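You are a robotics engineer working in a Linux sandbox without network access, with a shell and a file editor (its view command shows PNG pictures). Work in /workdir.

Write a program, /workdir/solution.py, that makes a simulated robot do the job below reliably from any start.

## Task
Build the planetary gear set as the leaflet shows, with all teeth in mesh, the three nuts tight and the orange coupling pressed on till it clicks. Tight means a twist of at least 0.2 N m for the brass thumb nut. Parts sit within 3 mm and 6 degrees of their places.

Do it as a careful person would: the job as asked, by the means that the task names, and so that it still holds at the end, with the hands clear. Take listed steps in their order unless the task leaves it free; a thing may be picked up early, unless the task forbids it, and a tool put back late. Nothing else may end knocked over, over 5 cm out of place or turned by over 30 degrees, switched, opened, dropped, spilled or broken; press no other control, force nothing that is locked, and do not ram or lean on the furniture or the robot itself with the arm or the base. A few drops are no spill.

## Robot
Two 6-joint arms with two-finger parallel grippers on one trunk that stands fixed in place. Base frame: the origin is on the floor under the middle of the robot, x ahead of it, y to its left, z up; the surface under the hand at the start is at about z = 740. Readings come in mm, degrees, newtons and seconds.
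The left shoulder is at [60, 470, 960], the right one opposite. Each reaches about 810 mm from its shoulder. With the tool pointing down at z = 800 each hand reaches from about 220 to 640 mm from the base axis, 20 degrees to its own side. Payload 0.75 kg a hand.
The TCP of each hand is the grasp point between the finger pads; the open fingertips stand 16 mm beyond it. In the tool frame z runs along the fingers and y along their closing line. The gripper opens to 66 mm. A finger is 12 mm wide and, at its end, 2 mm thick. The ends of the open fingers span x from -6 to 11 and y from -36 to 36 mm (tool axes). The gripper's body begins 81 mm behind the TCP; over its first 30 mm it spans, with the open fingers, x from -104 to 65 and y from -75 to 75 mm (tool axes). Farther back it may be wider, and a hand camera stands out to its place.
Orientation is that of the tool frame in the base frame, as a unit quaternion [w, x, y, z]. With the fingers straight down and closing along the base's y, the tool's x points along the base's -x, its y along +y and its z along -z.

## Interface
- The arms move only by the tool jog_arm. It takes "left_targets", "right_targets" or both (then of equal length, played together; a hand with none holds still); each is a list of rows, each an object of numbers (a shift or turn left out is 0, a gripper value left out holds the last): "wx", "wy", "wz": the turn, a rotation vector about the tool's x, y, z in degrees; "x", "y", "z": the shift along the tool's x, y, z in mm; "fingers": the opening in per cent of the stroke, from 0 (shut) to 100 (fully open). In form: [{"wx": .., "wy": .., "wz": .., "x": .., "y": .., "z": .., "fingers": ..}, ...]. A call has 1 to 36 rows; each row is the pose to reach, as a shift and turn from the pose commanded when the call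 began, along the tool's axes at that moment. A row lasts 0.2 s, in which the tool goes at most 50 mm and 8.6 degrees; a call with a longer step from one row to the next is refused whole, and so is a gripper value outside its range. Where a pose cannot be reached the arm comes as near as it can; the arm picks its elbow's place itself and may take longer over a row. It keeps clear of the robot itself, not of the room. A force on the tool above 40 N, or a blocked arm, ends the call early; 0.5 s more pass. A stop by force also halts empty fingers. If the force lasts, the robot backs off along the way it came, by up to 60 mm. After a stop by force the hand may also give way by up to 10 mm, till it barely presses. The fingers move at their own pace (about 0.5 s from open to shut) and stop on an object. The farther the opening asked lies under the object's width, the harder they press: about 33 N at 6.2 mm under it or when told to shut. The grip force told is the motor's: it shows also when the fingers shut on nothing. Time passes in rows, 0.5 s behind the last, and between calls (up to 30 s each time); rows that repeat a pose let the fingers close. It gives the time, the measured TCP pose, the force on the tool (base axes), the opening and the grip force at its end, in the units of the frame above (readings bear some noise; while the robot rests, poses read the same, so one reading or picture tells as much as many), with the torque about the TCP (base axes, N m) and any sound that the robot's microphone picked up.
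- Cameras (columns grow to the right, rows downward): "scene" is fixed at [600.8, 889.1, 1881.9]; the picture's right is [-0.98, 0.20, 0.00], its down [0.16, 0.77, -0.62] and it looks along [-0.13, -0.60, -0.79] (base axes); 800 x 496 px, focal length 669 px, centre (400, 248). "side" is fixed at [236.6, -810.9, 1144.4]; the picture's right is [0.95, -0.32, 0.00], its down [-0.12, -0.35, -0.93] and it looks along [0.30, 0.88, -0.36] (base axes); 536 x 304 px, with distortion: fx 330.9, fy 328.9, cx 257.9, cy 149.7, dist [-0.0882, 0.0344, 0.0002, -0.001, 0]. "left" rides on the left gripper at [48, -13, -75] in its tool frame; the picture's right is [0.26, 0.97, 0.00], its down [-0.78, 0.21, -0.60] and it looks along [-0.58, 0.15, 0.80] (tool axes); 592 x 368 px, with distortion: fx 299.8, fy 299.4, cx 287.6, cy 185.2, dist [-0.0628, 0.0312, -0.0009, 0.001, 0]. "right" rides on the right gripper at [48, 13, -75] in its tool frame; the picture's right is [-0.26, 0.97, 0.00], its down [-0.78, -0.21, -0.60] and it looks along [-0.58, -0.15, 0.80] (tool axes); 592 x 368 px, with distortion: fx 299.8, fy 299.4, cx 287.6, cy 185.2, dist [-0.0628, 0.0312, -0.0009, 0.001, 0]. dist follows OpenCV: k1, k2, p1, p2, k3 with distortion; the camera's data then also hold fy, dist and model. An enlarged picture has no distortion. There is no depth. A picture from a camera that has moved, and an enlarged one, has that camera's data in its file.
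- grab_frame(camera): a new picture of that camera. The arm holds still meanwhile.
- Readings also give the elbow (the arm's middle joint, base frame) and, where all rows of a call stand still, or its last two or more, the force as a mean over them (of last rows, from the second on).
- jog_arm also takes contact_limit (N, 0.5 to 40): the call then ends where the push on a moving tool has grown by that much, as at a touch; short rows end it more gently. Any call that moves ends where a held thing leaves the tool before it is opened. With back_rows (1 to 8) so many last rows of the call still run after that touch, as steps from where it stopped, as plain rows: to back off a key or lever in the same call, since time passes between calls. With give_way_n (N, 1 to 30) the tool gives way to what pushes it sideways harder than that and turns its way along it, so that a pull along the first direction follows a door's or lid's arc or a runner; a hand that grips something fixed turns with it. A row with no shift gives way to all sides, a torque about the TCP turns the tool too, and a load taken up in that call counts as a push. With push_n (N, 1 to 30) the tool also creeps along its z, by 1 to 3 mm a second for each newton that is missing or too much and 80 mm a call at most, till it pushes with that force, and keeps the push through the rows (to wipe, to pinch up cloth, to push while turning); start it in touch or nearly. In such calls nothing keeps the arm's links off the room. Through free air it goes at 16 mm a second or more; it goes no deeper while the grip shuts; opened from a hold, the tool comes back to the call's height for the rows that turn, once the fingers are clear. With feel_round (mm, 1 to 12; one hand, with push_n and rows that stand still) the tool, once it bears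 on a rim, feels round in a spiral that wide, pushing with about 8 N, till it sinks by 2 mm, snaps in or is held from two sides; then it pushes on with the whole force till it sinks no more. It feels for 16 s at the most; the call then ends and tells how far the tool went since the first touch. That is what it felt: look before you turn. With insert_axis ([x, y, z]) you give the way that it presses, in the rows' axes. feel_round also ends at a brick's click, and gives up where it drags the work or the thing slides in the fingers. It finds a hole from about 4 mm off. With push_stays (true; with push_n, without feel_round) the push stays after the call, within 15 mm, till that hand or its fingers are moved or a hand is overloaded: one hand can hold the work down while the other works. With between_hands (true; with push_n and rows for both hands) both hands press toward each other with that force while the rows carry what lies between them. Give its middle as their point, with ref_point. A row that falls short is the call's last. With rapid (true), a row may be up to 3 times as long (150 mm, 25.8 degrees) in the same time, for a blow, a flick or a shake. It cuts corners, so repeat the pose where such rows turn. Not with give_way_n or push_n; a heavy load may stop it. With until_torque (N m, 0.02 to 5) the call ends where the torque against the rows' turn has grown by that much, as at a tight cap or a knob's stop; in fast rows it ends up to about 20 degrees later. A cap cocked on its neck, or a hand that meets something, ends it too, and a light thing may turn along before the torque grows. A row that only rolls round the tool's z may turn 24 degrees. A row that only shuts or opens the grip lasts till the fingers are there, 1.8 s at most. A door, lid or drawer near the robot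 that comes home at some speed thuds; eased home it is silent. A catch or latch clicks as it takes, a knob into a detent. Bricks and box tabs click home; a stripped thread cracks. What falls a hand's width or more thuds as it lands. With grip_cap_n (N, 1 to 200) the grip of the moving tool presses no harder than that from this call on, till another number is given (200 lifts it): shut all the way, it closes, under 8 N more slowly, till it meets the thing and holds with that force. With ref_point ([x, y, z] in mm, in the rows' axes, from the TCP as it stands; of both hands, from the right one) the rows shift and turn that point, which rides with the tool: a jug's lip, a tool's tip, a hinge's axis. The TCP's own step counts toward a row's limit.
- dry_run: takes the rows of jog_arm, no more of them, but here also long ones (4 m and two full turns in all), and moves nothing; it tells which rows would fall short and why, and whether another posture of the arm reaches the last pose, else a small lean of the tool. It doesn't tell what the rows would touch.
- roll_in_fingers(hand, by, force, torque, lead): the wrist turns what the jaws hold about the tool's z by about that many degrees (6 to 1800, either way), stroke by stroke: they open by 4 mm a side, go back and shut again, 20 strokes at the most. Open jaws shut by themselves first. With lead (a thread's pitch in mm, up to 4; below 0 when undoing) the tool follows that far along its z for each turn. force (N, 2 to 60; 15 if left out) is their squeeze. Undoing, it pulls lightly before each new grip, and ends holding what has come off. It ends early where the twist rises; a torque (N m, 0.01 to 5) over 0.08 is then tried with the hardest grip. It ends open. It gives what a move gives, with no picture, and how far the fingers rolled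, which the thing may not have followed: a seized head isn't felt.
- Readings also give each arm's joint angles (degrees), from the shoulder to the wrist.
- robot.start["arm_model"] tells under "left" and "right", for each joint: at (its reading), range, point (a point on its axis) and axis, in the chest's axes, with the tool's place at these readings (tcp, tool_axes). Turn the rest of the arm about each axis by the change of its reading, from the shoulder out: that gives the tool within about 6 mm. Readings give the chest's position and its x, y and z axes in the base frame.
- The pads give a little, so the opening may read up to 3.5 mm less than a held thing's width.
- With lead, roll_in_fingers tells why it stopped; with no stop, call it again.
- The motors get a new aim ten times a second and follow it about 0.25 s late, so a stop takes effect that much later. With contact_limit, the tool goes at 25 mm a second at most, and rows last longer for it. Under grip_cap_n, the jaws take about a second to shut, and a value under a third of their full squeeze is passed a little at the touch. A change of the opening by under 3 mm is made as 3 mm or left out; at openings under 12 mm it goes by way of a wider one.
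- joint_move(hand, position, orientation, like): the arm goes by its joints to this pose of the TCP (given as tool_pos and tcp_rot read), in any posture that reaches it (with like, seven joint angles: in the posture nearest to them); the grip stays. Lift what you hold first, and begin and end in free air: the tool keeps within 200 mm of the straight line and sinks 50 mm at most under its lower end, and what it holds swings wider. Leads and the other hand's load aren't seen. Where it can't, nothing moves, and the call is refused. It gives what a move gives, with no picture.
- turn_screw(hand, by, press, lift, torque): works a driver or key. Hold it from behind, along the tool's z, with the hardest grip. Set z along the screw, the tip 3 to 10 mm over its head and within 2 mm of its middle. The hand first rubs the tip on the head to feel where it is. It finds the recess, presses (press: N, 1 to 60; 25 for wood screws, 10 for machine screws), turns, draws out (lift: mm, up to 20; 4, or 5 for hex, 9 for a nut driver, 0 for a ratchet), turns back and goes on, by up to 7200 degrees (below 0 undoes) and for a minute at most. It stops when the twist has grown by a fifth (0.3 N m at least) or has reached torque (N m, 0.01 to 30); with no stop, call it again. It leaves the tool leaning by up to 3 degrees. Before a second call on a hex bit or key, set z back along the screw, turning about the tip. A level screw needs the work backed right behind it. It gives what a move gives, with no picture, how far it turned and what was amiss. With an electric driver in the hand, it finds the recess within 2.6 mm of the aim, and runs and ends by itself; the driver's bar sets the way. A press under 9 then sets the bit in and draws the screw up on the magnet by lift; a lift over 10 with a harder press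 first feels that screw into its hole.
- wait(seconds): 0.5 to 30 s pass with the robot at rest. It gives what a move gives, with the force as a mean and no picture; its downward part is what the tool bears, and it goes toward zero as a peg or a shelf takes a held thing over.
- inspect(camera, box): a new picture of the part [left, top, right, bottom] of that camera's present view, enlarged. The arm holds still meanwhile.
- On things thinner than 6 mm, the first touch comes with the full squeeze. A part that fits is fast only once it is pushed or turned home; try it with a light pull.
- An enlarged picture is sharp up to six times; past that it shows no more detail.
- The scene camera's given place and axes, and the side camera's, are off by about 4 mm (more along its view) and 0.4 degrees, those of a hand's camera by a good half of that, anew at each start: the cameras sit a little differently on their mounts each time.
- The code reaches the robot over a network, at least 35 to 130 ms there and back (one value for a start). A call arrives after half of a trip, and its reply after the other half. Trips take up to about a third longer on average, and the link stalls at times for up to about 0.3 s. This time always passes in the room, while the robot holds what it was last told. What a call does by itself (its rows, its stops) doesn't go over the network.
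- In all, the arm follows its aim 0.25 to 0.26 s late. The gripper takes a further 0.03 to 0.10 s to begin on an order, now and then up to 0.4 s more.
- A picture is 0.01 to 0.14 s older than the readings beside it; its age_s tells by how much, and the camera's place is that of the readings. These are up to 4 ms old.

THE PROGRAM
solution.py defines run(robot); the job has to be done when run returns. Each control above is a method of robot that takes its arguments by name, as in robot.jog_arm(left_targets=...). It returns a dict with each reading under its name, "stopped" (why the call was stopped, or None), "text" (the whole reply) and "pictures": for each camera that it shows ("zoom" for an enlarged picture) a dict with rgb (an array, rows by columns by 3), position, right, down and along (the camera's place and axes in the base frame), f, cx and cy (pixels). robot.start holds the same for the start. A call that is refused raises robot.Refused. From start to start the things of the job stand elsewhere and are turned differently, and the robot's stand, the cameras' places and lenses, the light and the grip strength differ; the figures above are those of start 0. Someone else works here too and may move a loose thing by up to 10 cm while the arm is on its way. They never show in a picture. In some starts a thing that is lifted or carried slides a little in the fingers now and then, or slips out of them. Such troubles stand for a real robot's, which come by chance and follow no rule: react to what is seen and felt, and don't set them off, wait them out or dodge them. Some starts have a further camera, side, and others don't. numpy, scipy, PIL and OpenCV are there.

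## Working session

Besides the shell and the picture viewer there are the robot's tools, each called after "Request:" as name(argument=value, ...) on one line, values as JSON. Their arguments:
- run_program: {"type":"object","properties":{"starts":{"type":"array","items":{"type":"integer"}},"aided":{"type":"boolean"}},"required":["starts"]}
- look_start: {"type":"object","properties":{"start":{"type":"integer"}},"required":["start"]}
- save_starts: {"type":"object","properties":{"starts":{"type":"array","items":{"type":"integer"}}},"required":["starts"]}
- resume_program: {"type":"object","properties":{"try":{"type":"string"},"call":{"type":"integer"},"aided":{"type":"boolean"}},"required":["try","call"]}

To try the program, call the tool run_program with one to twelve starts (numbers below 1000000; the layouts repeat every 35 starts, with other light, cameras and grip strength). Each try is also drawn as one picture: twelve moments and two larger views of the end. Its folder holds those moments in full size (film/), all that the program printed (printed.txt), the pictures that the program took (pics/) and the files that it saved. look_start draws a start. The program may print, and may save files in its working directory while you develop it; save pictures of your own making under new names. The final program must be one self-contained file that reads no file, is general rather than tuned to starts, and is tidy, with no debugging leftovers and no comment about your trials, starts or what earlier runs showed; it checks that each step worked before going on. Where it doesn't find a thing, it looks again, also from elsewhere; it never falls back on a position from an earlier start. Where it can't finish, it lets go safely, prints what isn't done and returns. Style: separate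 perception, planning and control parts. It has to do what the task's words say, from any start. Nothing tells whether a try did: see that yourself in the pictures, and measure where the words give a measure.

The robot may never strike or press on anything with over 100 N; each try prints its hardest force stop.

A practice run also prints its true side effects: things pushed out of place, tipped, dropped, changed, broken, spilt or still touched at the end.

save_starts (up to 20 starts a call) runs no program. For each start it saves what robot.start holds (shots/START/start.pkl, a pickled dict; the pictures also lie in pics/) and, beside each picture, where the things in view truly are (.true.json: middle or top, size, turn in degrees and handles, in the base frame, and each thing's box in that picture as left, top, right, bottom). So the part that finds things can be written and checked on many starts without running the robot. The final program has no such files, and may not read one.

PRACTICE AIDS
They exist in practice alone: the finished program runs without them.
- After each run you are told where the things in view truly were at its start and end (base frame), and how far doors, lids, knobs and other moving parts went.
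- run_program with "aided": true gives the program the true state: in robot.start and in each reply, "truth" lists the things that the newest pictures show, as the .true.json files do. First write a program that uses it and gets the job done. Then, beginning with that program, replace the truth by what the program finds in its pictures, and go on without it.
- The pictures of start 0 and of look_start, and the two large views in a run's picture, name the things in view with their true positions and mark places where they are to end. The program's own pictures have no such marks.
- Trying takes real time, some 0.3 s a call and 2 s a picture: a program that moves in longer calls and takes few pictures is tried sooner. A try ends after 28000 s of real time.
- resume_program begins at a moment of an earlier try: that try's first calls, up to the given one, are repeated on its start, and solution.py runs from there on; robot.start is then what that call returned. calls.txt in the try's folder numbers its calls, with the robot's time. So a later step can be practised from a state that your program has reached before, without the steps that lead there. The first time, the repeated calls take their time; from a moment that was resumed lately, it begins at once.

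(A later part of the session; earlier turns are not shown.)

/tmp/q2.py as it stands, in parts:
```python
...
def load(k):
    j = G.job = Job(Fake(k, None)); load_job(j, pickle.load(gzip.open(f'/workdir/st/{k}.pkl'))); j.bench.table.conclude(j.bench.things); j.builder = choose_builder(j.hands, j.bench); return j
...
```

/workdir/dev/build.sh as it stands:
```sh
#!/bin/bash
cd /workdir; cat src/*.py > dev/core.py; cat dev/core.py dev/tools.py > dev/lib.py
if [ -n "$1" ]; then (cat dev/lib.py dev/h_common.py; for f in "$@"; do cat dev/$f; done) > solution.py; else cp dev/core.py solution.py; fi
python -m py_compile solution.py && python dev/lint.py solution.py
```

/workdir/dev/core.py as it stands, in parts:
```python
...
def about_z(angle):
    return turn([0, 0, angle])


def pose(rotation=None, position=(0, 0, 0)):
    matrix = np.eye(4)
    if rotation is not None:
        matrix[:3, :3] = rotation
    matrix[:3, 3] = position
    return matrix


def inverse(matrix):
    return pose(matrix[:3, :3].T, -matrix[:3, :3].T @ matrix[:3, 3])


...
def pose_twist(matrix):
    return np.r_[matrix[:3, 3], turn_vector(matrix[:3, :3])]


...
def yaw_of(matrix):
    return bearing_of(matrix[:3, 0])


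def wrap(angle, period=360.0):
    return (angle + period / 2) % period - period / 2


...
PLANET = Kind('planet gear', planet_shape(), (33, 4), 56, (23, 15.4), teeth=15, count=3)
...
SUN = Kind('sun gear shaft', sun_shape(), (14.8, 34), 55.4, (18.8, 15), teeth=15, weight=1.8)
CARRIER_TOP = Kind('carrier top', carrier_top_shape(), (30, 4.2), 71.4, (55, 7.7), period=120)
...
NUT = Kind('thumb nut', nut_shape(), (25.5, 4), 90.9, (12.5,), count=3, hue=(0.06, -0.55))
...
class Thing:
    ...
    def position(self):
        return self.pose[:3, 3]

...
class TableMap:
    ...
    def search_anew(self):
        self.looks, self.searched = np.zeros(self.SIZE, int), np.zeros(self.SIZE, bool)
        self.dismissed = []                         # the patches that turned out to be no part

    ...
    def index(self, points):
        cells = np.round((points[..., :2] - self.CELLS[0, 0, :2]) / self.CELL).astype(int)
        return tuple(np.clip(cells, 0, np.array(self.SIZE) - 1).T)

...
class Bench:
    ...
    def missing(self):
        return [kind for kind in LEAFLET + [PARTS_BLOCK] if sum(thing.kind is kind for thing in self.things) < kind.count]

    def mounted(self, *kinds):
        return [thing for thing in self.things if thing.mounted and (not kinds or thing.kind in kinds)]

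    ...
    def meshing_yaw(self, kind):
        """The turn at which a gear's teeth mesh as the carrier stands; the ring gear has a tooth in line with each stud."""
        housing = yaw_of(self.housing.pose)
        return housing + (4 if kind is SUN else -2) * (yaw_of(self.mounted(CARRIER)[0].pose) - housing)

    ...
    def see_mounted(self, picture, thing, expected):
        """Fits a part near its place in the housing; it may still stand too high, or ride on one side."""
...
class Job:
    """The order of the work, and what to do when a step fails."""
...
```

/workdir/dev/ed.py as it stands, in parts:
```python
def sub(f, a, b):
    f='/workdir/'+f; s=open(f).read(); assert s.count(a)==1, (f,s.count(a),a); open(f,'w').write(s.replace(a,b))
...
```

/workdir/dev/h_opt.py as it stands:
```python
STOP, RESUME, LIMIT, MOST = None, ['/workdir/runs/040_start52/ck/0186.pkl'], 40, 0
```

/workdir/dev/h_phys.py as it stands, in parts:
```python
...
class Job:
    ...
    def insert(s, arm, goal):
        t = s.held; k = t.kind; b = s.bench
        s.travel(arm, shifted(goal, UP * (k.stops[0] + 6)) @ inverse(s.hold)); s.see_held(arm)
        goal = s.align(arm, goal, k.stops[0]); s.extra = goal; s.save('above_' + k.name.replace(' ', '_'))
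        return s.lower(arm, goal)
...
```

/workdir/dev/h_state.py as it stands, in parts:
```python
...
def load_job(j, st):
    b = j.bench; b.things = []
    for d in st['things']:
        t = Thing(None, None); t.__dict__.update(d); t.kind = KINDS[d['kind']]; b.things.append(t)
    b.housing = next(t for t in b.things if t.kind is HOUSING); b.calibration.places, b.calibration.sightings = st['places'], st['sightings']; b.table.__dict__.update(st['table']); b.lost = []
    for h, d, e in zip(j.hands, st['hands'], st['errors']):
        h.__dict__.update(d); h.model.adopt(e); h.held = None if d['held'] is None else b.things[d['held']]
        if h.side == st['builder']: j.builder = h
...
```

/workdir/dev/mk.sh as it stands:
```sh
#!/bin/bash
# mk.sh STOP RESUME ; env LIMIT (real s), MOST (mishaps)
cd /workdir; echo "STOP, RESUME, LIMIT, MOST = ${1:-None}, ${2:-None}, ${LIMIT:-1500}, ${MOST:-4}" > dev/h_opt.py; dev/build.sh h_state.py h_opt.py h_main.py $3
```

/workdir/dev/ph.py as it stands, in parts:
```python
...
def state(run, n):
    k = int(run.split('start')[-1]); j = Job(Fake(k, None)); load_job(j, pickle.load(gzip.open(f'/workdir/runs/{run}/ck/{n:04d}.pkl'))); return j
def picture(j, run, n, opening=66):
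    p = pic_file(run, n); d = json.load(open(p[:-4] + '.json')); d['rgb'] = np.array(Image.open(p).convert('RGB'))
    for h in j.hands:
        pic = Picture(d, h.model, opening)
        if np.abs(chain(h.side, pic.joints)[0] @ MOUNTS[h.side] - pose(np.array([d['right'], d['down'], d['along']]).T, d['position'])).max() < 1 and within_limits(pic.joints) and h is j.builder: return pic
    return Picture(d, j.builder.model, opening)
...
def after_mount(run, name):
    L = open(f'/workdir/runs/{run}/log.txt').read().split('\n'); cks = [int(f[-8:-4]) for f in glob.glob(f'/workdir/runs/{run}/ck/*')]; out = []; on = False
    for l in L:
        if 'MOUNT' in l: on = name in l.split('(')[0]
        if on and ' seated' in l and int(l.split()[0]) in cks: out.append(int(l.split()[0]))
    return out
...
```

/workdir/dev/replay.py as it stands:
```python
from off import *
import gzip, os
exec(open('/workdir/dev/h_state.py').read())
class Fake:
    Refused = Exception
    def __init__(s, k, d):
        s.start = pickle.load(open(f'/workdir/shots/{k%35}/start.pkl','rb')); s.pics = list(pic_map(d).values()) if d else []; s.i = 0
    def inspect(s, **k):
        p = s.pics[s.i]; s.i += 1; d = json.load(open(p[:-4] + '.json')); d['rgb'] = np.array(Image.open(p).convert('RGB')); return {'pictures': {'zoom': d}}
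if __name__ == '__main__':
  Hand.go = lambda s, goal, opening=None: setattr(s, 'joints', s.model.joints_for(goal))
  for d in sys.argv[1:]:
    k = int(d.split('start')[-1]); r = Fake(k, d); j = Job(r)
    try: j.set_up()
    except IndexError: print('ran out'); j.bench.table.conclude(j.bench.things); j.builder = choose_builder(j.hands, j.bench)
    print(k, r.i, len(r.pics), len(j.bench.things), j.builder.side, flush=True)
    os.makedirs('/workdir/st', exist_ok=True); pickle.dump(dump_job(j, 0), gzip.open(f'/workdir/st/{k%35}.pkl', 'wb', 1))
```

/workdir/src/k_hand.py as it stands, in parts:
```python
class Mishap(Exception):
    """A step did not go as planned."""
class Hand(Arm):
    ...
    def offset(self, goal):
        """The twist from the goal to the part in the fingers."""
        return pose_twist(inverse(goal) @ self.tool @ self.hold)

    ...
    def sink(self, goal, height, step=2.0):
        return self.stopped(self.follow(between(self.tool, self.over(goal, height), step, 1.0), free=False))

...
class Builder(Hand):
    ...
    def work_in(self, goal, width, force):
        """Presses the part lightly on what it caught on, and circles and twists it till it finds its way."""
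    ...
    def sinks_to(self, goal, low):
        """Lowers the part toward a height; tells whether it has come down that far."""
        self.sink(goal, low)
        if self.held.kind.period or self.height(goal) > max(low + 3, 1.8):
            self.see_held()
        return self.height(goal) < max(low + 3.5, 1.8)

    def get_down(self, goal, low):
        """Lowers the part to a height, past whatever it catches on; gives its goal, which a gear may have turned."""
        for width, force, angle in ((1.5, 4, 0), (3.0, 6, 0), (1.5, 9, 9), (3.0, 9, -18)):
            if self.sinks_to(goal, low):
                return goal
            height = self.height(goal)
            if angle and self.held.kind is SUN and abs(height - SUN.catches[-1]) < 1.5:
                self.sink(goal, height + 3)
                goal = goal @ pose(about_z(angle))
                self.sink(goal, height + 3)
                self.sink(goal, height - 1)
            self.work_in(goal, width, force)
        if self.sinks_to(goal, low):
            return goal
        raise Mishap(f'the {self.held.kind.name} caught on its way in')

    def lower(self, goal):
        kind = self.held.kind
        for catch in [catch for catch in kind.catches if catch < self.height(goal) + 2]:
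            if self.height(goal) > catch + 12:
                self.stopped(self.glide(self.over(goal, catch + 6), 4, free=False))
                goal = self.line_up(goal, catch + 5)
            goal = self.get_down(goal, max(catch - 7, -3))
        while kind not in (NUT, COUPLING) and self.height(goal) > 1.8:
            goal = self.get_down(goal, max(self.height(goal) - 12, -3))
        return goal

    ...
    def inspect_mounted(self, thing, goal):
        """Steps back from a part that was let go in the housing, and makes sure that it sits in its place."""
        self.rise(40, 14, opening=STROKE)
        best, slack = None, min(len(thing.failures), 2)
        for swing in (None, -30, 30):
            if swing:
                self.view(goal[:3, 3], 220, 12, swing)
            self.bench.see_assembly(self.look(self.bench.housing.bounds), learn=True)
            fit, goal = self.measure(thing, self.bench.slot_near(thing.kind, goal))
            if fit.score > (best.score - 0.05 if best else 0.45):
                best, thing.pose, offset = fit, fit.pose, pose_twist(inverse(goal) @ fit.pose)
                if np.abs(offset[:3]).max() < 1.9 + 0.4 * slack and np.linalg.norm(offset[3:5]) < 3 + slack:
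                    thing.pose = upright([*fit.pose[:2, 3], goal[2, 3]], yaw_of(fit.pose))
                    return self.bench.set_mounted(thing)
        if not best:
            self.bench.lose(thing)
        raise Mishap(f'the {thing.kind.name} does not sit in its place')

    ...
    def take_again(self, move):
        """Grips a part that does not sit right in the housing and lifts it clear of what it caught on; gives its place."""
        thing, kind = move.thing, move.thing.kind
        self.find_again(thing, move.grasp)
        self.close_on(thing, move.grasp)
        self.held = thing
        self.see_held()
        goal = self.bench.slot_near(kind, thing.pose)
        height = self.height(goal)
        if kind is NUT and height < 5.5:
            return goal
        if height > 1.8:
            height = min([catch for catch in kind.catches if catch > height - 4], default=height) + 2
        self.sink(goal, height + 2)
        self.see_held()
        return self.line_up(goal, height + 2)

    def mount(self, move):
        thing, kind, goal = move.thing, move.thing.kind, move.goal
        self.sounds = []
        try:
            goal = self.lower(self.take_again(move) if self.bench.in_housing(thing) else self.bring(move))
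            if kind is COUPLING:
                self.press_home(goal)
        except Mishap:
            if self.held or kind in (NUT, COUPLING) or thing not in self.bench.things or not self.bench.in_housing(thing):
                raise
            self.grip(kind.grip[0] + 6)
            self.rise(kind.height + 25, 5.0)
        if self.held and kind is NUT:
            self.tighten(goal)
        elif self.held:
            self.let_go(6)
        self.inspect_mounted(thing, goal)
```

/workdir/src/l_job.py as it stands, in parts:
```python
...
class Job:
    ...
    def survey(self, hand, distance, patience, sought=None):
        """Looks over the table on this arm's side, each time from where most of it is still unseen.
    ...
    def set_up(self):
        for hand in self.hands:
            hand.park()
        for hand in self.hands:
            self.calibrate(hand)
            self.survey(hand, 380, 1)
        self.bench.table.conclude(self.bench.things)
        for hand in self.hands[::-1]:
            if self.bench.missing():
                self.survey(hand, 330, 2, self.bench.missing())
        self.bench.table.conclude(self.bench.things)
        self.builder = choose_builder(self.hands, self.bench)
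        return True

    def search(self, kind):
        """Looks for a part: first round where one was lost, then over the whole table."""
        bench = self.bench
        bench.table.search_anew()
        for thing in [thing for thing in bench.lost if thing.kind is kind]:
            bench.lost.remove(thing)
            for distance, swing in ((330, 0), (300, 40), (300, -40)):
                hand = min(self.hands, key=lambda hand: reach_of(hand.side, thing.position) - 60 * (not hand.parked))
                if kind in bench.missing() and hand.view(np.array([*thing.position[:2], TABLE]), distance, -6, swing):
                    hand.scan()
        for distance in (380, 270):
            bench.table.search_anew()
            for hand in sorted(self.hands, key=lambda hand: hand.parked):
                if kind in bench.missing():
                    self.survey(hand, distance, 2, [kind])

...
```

View /workdir/v/t.png

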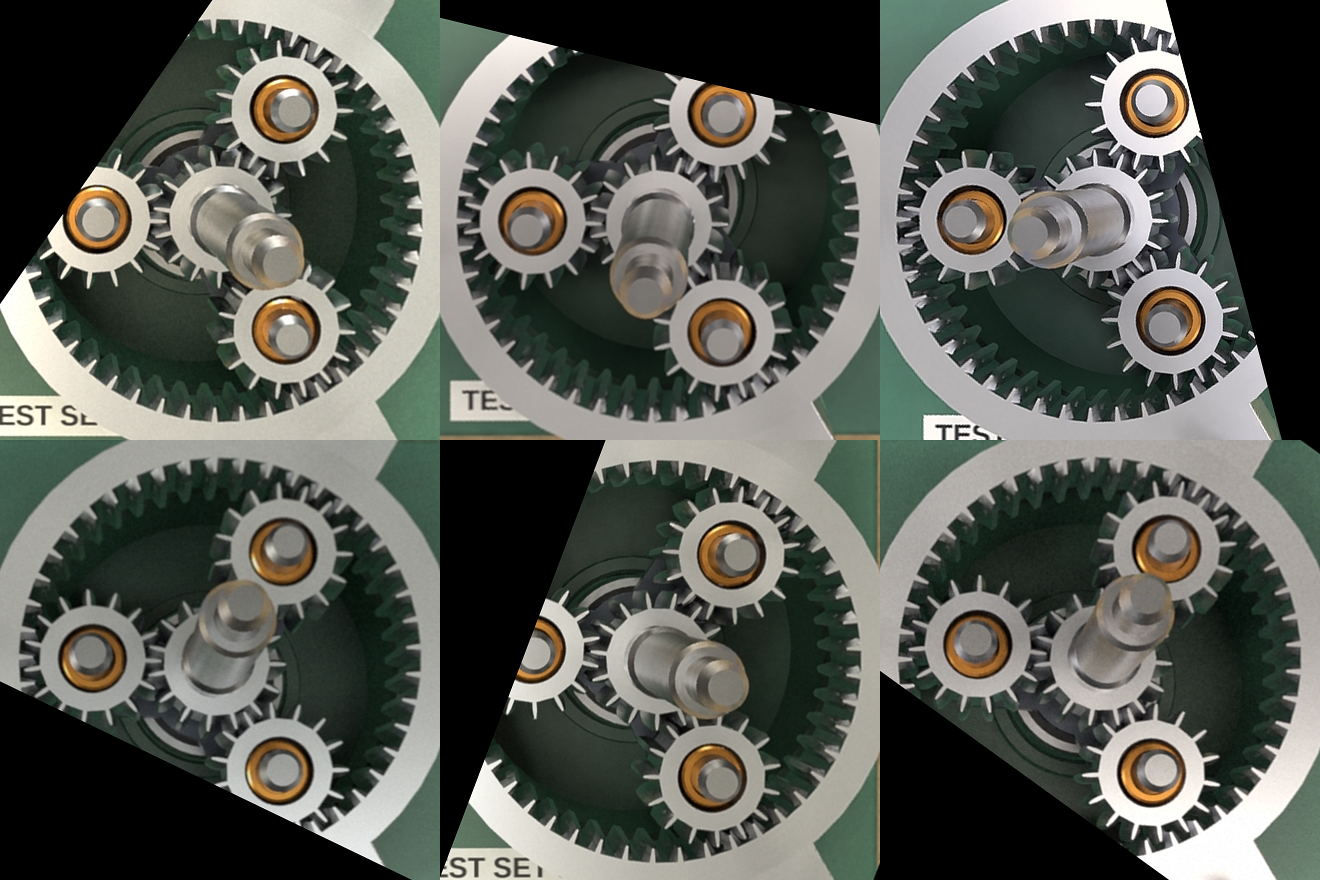

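```bash
cd /workdir/dev; cat > ph6.py <<'E'
from ph import *
for s in range(47,59):
    run=f'040_start{s}'
    for n in after_mount(run,'sun gear'):
        j=state(run,n); b=j.bench
        if not b.mounted(SUN): continue
        L=[l.split() for l in open(f'/workdir/runs/{run}/calls.txt')]
        t=b.mounted(SUN)[0]
        for m in (n-1,n):
            pic=picture(j,run,m)
            fit=b.see_mounted(pic,t,t.pose)
            out=['%5.1f'%wrap(yaw_of(b.see_mounted(pic,p,p.pose).pose)-b.meshing_yaw(PLANET),24) for p in b.mounted(PLANET)]
            print(s,m,'sun ph %5.1f sc %.2f'%(wrap(yaw_of(fit.pose)-b.meshing_yaw(SUN),24),fit.score),out)
E
OMP_NUM_THREADS=1 python ph6.py; grep -n "def turn_to_teeth" -A28 ../src/e_fit.py; cat /tmp/a.txt | cut -c1-900 | tail -n +4
```

```text
47 432 sun ph   9.9 sc 0.71 [' -8.6', '  9.8', '-10.5']
47 433 sun ph   0.7 sc 0.70 [' -0.5', ' -0.2', ' -0.7']
48 509 sun ph  -2.8 sc 0.71 [' -3.6', '  1.8', '  9.5']
48 510 sun ph   0.4 sc 0.65 [' -3.6', '  0.5', ' -2.8']
53 680 sun ph  -7.8 sc 0.74 ['  1.7', '  8.9', '  5.8']
53 681 sun ph   5.0 sc 0.77 [' -4.5', '  8.9', '  5.8']
55 482 sun ph  -9.4 sc 0.67 ['-11.7', '-11.2', '  0.4']
55 483 sun ph   1.9 sc 0.64 [' -0.8', '-11.2', ' -3.8']
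57 585 sun ph  -4.0 sc 0.72 [' -2.1', '  6.9', '  1.6']
57 586 sun ph  -2.2 sc 0.70 ['  2.2', '  0.0', '  0.7']
58 571 sun ph   1.6 sc 0.70 [' 10.1', ' -7.1', ' -1.0']
58 572 sun ph -10.0 sc 0.70 ['  6.7', '  4.4', ' -1.0']
190:    def turn_to_teeth(self, kind, fit, hiders):
191-        """Turns a gear's fit till its x axis runs along a tooth: there the tone of its hub goes on outward."""
192-        if not kind.teeth:
193-            return fit
194-        (radii, height), steps = RIDGES, np.arange(24)
195-        angles = np.arange(24 * kind.teeth) * kind.pitch / 24
196-        points = apply(fit.pose, [[polar(radius, angle, height) for angle in angles] for radius in radii])
197-        pixels = self.pixels(points)
198-        seen = self.in_sight(points.reshape(-1, 3), [(kind.shape, fit.pose), *hiders]).reshape(len(radii), -1)
199-        seen = (seen & self.inside(pixels)).all(0).reshape(-1, 24)
200-        tones = cv2.remap(self.tone, pixels.astype(np.float32), None, cv2.INTER_LINEAR)
201-        alike = np.exp(-np.square((tones[1:] - tones[0]) / 0.05).mean(2)).mean(0).reshape(-1, 24)
202-        alike = (alike * seen).sum(0) / np.maximum(seen.sum(0), 3)
203-        alike = np.exp(-np.square(wrap(steps[:, None] - steps, 24) / 1.7)) @ alike / 3
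204-        aside = wrap(steps - alike.argmax(), 24)
205-        if alike.max() - alike[np.abs(aside) > 4].max() < 0.08:
206-            return fit
207-        weights = np.maximum(alike - (alike.max() + np.median(alike)) / 2, 0) * (np.abs(aside) <= 4)
208-        phase = wrap(alike.argmax() + weights @ aside / weights.sum(), 24) * kind.pitch / 24
209-        return fit._replace(pose=fit.pose @ pose(about_z(phase)))
210-
211-
212-def merit_of(fit):
213-    return fit.score * fit.count / (fit.count + 10)
214-
215-
216-def edge_directions(tone):
217-    gx, gy = cv2.Sobel(tone, -1, 1, 0, scale=0.125), cv2.Sobel(tone, -1, 0, 1, scale=0.125)
218-    xx, yy, xy = (gx * gx).sum(2), (gy * gy).sum(2), (gx * gy).sum(2)
15 left OK 61s 1712 l:carry-bush(465>498 c0.3 l0) l:carry-nut(420>316 c0.5 l0) l:carry-nut(463>490 c0.6 l0) l:DRAG-hous(611>487 c6.7 l0) l:larg(676 c8.7 l24) l:bush(688 c5.7 l30) l:bush(706 c7.2 l36) r:carry-nut(557>563 c0.8 l0) r:carry-top(534>541 c3.4 l0) r:DRAG-ring(688>487 c23.8 l24) l:carry-nut(563>481 c1.0 l0) r:carry-coup(433>367 c3.2 l0) r:carry-ring(487>605 c26.1 l46) l:ring(556 c7.8 l24) r:carry-top(541>577 c3.4 l0) r:carry-cove(520>580 c9.2 l18) l:cove(580 c3.3 l18) r:carry-smal(384>569 c7.0 l0) l:smal(569 c4.0 l0) r:carry-coup(367>569 c3.0 l0)
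16 right OK 33s 1655 r:carry-cove(354>300 c0.9 l0) r:carry-ring(509>292 c1.7 l0) r:DRAG-hous(607>515 c6.8 l0) r:larg(480 c4.0 l0) l:carry-carr(543>583 c4.3 l6) l:carry-pin(344>558 c3.2 l0) l:carry-bush(472>564 c3.4 l0) l:carry-gear(609>569 c4.3 l6) !jump2 l:carry-gear(438>552 c3.4 l0) l:carry-gear(388>552 c3.5 l0) r:smal(460 c4.0 l0) l:carry-nut(499>555 c3.3 l0) l:carry-nut(469>555 c3.3 l0)
```

```bash
cd /workdir; cat dev/ed.py; cat > /tmp/e.py <<'E'
import sys; sys.path.insert(0,'/workdir/dev')
from ed import *
p='/workdir/src/k_hand.py'; s=open(p).read()
a=s.index("    def get_down(self"); b=s.index("    def lower(self")
s=s[:a]+'''    def get_down(self, goal, low):
        """Lowers the part to a height, past whatever it catches on; gives its goal, which a gear may have turned."""
        hold, tries = self.hold, [(1.5, 4, 0), (3.0, 6, 0), (1.5, 9, 9), (3.0, 9, -18)]
        while not self.sinks_to(goal, low):
            if not tries or np.linalg.norm(pose_twist(inverse(hold) @ self.hold)[3:]) > 20:
                raise Mishap(f'the {self.held.kind.name} caught on its way in')
            (width, force, angle), height = tries.pop(0), self.height(goal)
            if angle and self.held.kind is SUN and abs(height - SUN.catches[-1]) < 1.5:
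                self.sink(goal, height + 3)
                goal = goal @ pose(about_z(angle))
                self.sink(goal, height + 3)
                self.sink(goal, height - 1)
            self.work_in(goal, width, force)
        return goal

'''+s[b:]
s=s.replace('''                if np.abs(offset[:3]).max() < 1.9 + 0.4 * slack and np.linalg.norm(offset[3:5]) < 3 + slack:
''','''                in_mesh = not thing.kind.teeth or abs(offset[5]) < 6.5 + 1.5 * slack
                if in_mesh and np.abs(offset[:3]).max() < 1.9 + 0.4 * slack and np.linalg.norm(offset[3:5]) < 3 + slack:
''')
s=s.replace('''        if height > 1.8:
            height = min([catch''','''        if height > 1.8 or kind is SUN:
            height = min([catch''')
s=s.replace('''        except Mishap:
            if self.held or kind in (NUT''','''        except Mishap:
            if self.held and kind is CARRIER_TOP:             # a sun gear that is a tooth off forces the pins aside
                self.bench.mounted(SUN)[0].mounted = False
            if self.held or kind in (NUT''')
open(p,'w').write(s)
E
python /tmp/e.py; dev/build.sh; cd dev; python - <<'E'
from replay import *
st=pickle.load(gzip.open('/workdir/st/19.pkl')); j=Job(Fake(19,None)); load_job(j,st); print([k.name for k in j.bench.missing()])
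print([(t.kind.name, t.position[:2].round()) for t in j.bench.things])
E
grep -l "" ../runs/*start54/log.txt ../runs/*start19/log.txt; grep -n "SETUP\|SEARCH" ../runs/040_start54/log.txt; tail -1 /tmp/a.txt | cut -c1-900
```

```text
def sub(f, a, b):
    f='/workdir/'+f; s=open(f).read(); assert s.count(a)==1, (f,s.count(a),a); open(f,'w').write(s.replace(a,b))
def cut(f, a, b, new):
    f='/workdir/'+f; s=open(f).read(); i=s.index(a); j=s.index(b,i+1) if b else len(s); open(f,'w').write(s[:i]+new+s[j:])
['large bearing']
[('gear housing', array([494.,  63.])), ('parts block', array([552., 307.])), ('planet carrier', array([418., 232.])), ('planet gear', array([303., 363.])), ('planet gear', array([284., 255.])), ('planet gear', array([338., 232.])), ('bronze bush', array([454., 353.])), ('bronze bush', array([377., 345.])), ('planet pin', array([639., 186.])), ('planet pin', array([505., 175.])), ('planet pin', array([281., 215.])), ('ring gear', array([ 543., -126.])), ('bronze bush', array([507., 517.])), ('housing cover', array([ 345., -192.])), ('sun gear shaft', array([278.,   4.])), ('thumb nut', array([387., -65.])), ('thumb nut', array([323., 144.])), ('carrier top', array([ 549., -243.])), ('orange coupling', array([ 312., -316.])), ('small bearing', array([ 443., -361.])), ('thumb nut', array([ 378., -359.]))]
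../runs/040_start54/log.txt
69: 100  150.7 SETUP left missing ['large bearing'] 21
107: 178  277.6 SEARCH large bearing
299: 530  777.1 SEARCH ring gear
17 right OK 39s 1553 r:DRAG-hous(587>515 c5.5 l0) l:carry-larg(478>465 c7.0 l0) r:larg(574 c4.0 l0) l:carry-carr(472>494 c4.3 l0) l:carry-pin(400>479 c3.2 l0) l:carry-bush(352>461 c3.3 l0) l:carry-bush(402>461 c3.5 l0) l:carry-gear(513>457 c3.4 l0) l:carry-gear(469>457 c3.6 l0) r:sun(700 c8.1 l36) r:smal(633 c5.9 l12) !jump2 !jump2 l:carry-nut(561>465 c3.3 l0)grep: ../runs/*start19/log.txt: No such file or directory
```

```bash
cd /workdir; dev/lg 040_start54 178 200 | head -20; dev/lg 040_start54 30 100 | grep -i "identify" | grep -i "None\|bearing" | head -20
```

```text
 178 277.6 housing fit 0.71 n309 (408 127) -3
 178 277.6 SEARCH large bearing
 181 282.1 identify (340 234) a873 r27 planet gear [-0.04, 0.13] | planet gear 0.77 n88 sun gear shaft 0.29 n132 thumb nut 0.29 n80 0.5
 182 282.1 identify (604 -101) a128 r15 None | planet pin 0.36 n54 thumb nut 0.26 n30 bronze bush 0.21 n42 0.2s
 182 282.1 scanned left (313 274) missing 1
 185 286.2 identify (560 427) a128 r19 None | planet pin 0.17 n77 thumb nut 0.12 n80 planet gear 0.11 n80 0.5s
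 185 286.2 scanned left (302 249) missing 1
 188 291.7 identify (405 -176) a437 r38 None | thumb nut 0.45 n21 carrier top 0.38 n35 planet pin 0.37 n78 0.5s
 188 291.7 scanned left (346 275) missing 1
 192 296.3 identify (562 -44) a199 r14 None | bronze bush 0.31 n62 thumb nut 0.26 n50 planet gear 0.23 n76 0.2s
 193 296.3 identify (600 -89) a166 r14 None | planet pin 0.25 n67 planet gear 0.23 n54 bronze bush 0.21 n51 0.2s
 193 296.3 scanned left (401 374) missing 1
 196 299.8 identify (403 -49) a183 r17 thumb nut [0.1, -0.61] | thumb nut 0.65 n76 planet gear 0.36 n81 small bearing 0.23 n122 0.3s
 197 299.8 identify (557 421) a179 r24 None | thumb nut 0.14 n80 sun gear shaft 0.12 n133 planet pin 0.12 n82 0.5s
 197 299.8 scanned left (295 309) missing 1
 200 303.8 identify (345 435) a1554 r35 large bearing [-0.1, 0.25] | large bearing 0.77 n181 orange coupling 0.43 n107 planet pin 0.30 
 37 59.2 identify (215 115) a15290 r171 None | carrier top 0.21 n178 ring gear 0.19 n62 housing cover 0.16 n107 1.4s
 39 59.2 identify (346 431) a1656 r77 None | carrier top 0.20 n150 housing cover 0.17 n165 0.6s
 43 66.1 identify (834 562) a18937 r166 None | carrier top 0.27 n176 housing cover 0.15 n215 0.5s
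 44 66.1 identify (775 192) a13417 r144 None | carrier top 0.38 n99 housing cover 0.22 n145 0.4s
 45 66.1 identify (726 562) a663 r37 None | sun gear shaft 0.17 n92 orange coupling 0.14 n107 planet gear 0.12 n84 1.0s
 54 80.2 identify (630 659) a4182 r144 None | carrier top 0.20 n86 0.4s
 55 80.2 identify (697 13) a172 r22 None | bronze bush 0.40 n99 planet gear 0.38 n81 thumb nut 0.37 n80 0.3s
 72 117.5 identify (734 -457) a21136 r155 None | carrier top 0.32 n156 0.4s
 73 117.5 identify (256 -470) a16008 r188 None | carrier top 0.16 n180 0.3s
 74 117.5 identify (346 -594) a7736 r133 None | carrier top 0.36 n57 0.4s
 76 117.5 identify (314 -319) a1546 r31 orange coupling [0.21, -0.09] | orange coupling 0.85 n105 planet pin 0.23 n82 large bearing 0.2
 77 117.5 identify (442 -355) a1146 r29 small bearing [0.6, 0.03] | small bearing 0.88 n182 bronze bush 0.39 n99 planet gear 0.36 n86 0
 79 117.5 identify (393 -661) a122 r19 None | thumb nut 0.11 n80 large bearing 0.11 n178 bronze bush 0.10 n99 0.2s
 82 124.4 identify (701 -666) a527 r52 None | orange coupling 0.23 n105 planet pin 0.21 n77 bronze bush 0.19 n99 0.4s
 83 124.4 identify (625 -663) a43 r7 None | bronze bush 0.14 n99 thumb nut 0.13 n80 planet pin 0.11 n78 0.1s
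 86 128.1 identify (389 -160) a303 r39 None | planet pin 0.27 n40 orange coupling 0.23 n65 sun gear shaft 0.20 n96 0.2s
 87 128.1 identify (470 -659) a80 r13 None | sun gear shaft 0.14 n97 planet pin 0.13 n29 bronze bush 0.12 n99 0.2s
 90 131.2 identify (390 -154) a257 r33 None | thumb nut 0.19 n17 planet gear 0.18 n43 bronze bush 0.15 n51 0.2s
 94 136.2 identify (590 -78) a125 r19 None | planet pin 0.33 n67 thumb nut 0.26 n25 bronze bush 0.22 n45 0.3s
```

```bash
cd /workdir; python - <<'E'
import sys; sys.path.insert(0,'dev')
from ed import *
sub('src/l_job.py','''                self.survey(hand, 330, 2, self.bench.missing())
''','''                self.survey(hand, 330, 2, self.bench.missing())
        for kind in self.bench.missing():
            self.search(kind)
''')
sub('src/l_job.py','''        for distance in (380, 270):
            bench.table.search_anew()''','''        for distance in (380, 270):
            bench.table.search_anew()''')
E
pkill -f plansim; LIMIT=4200 MOST=7 dev/mk.sh None
```

```text
(no output)
```

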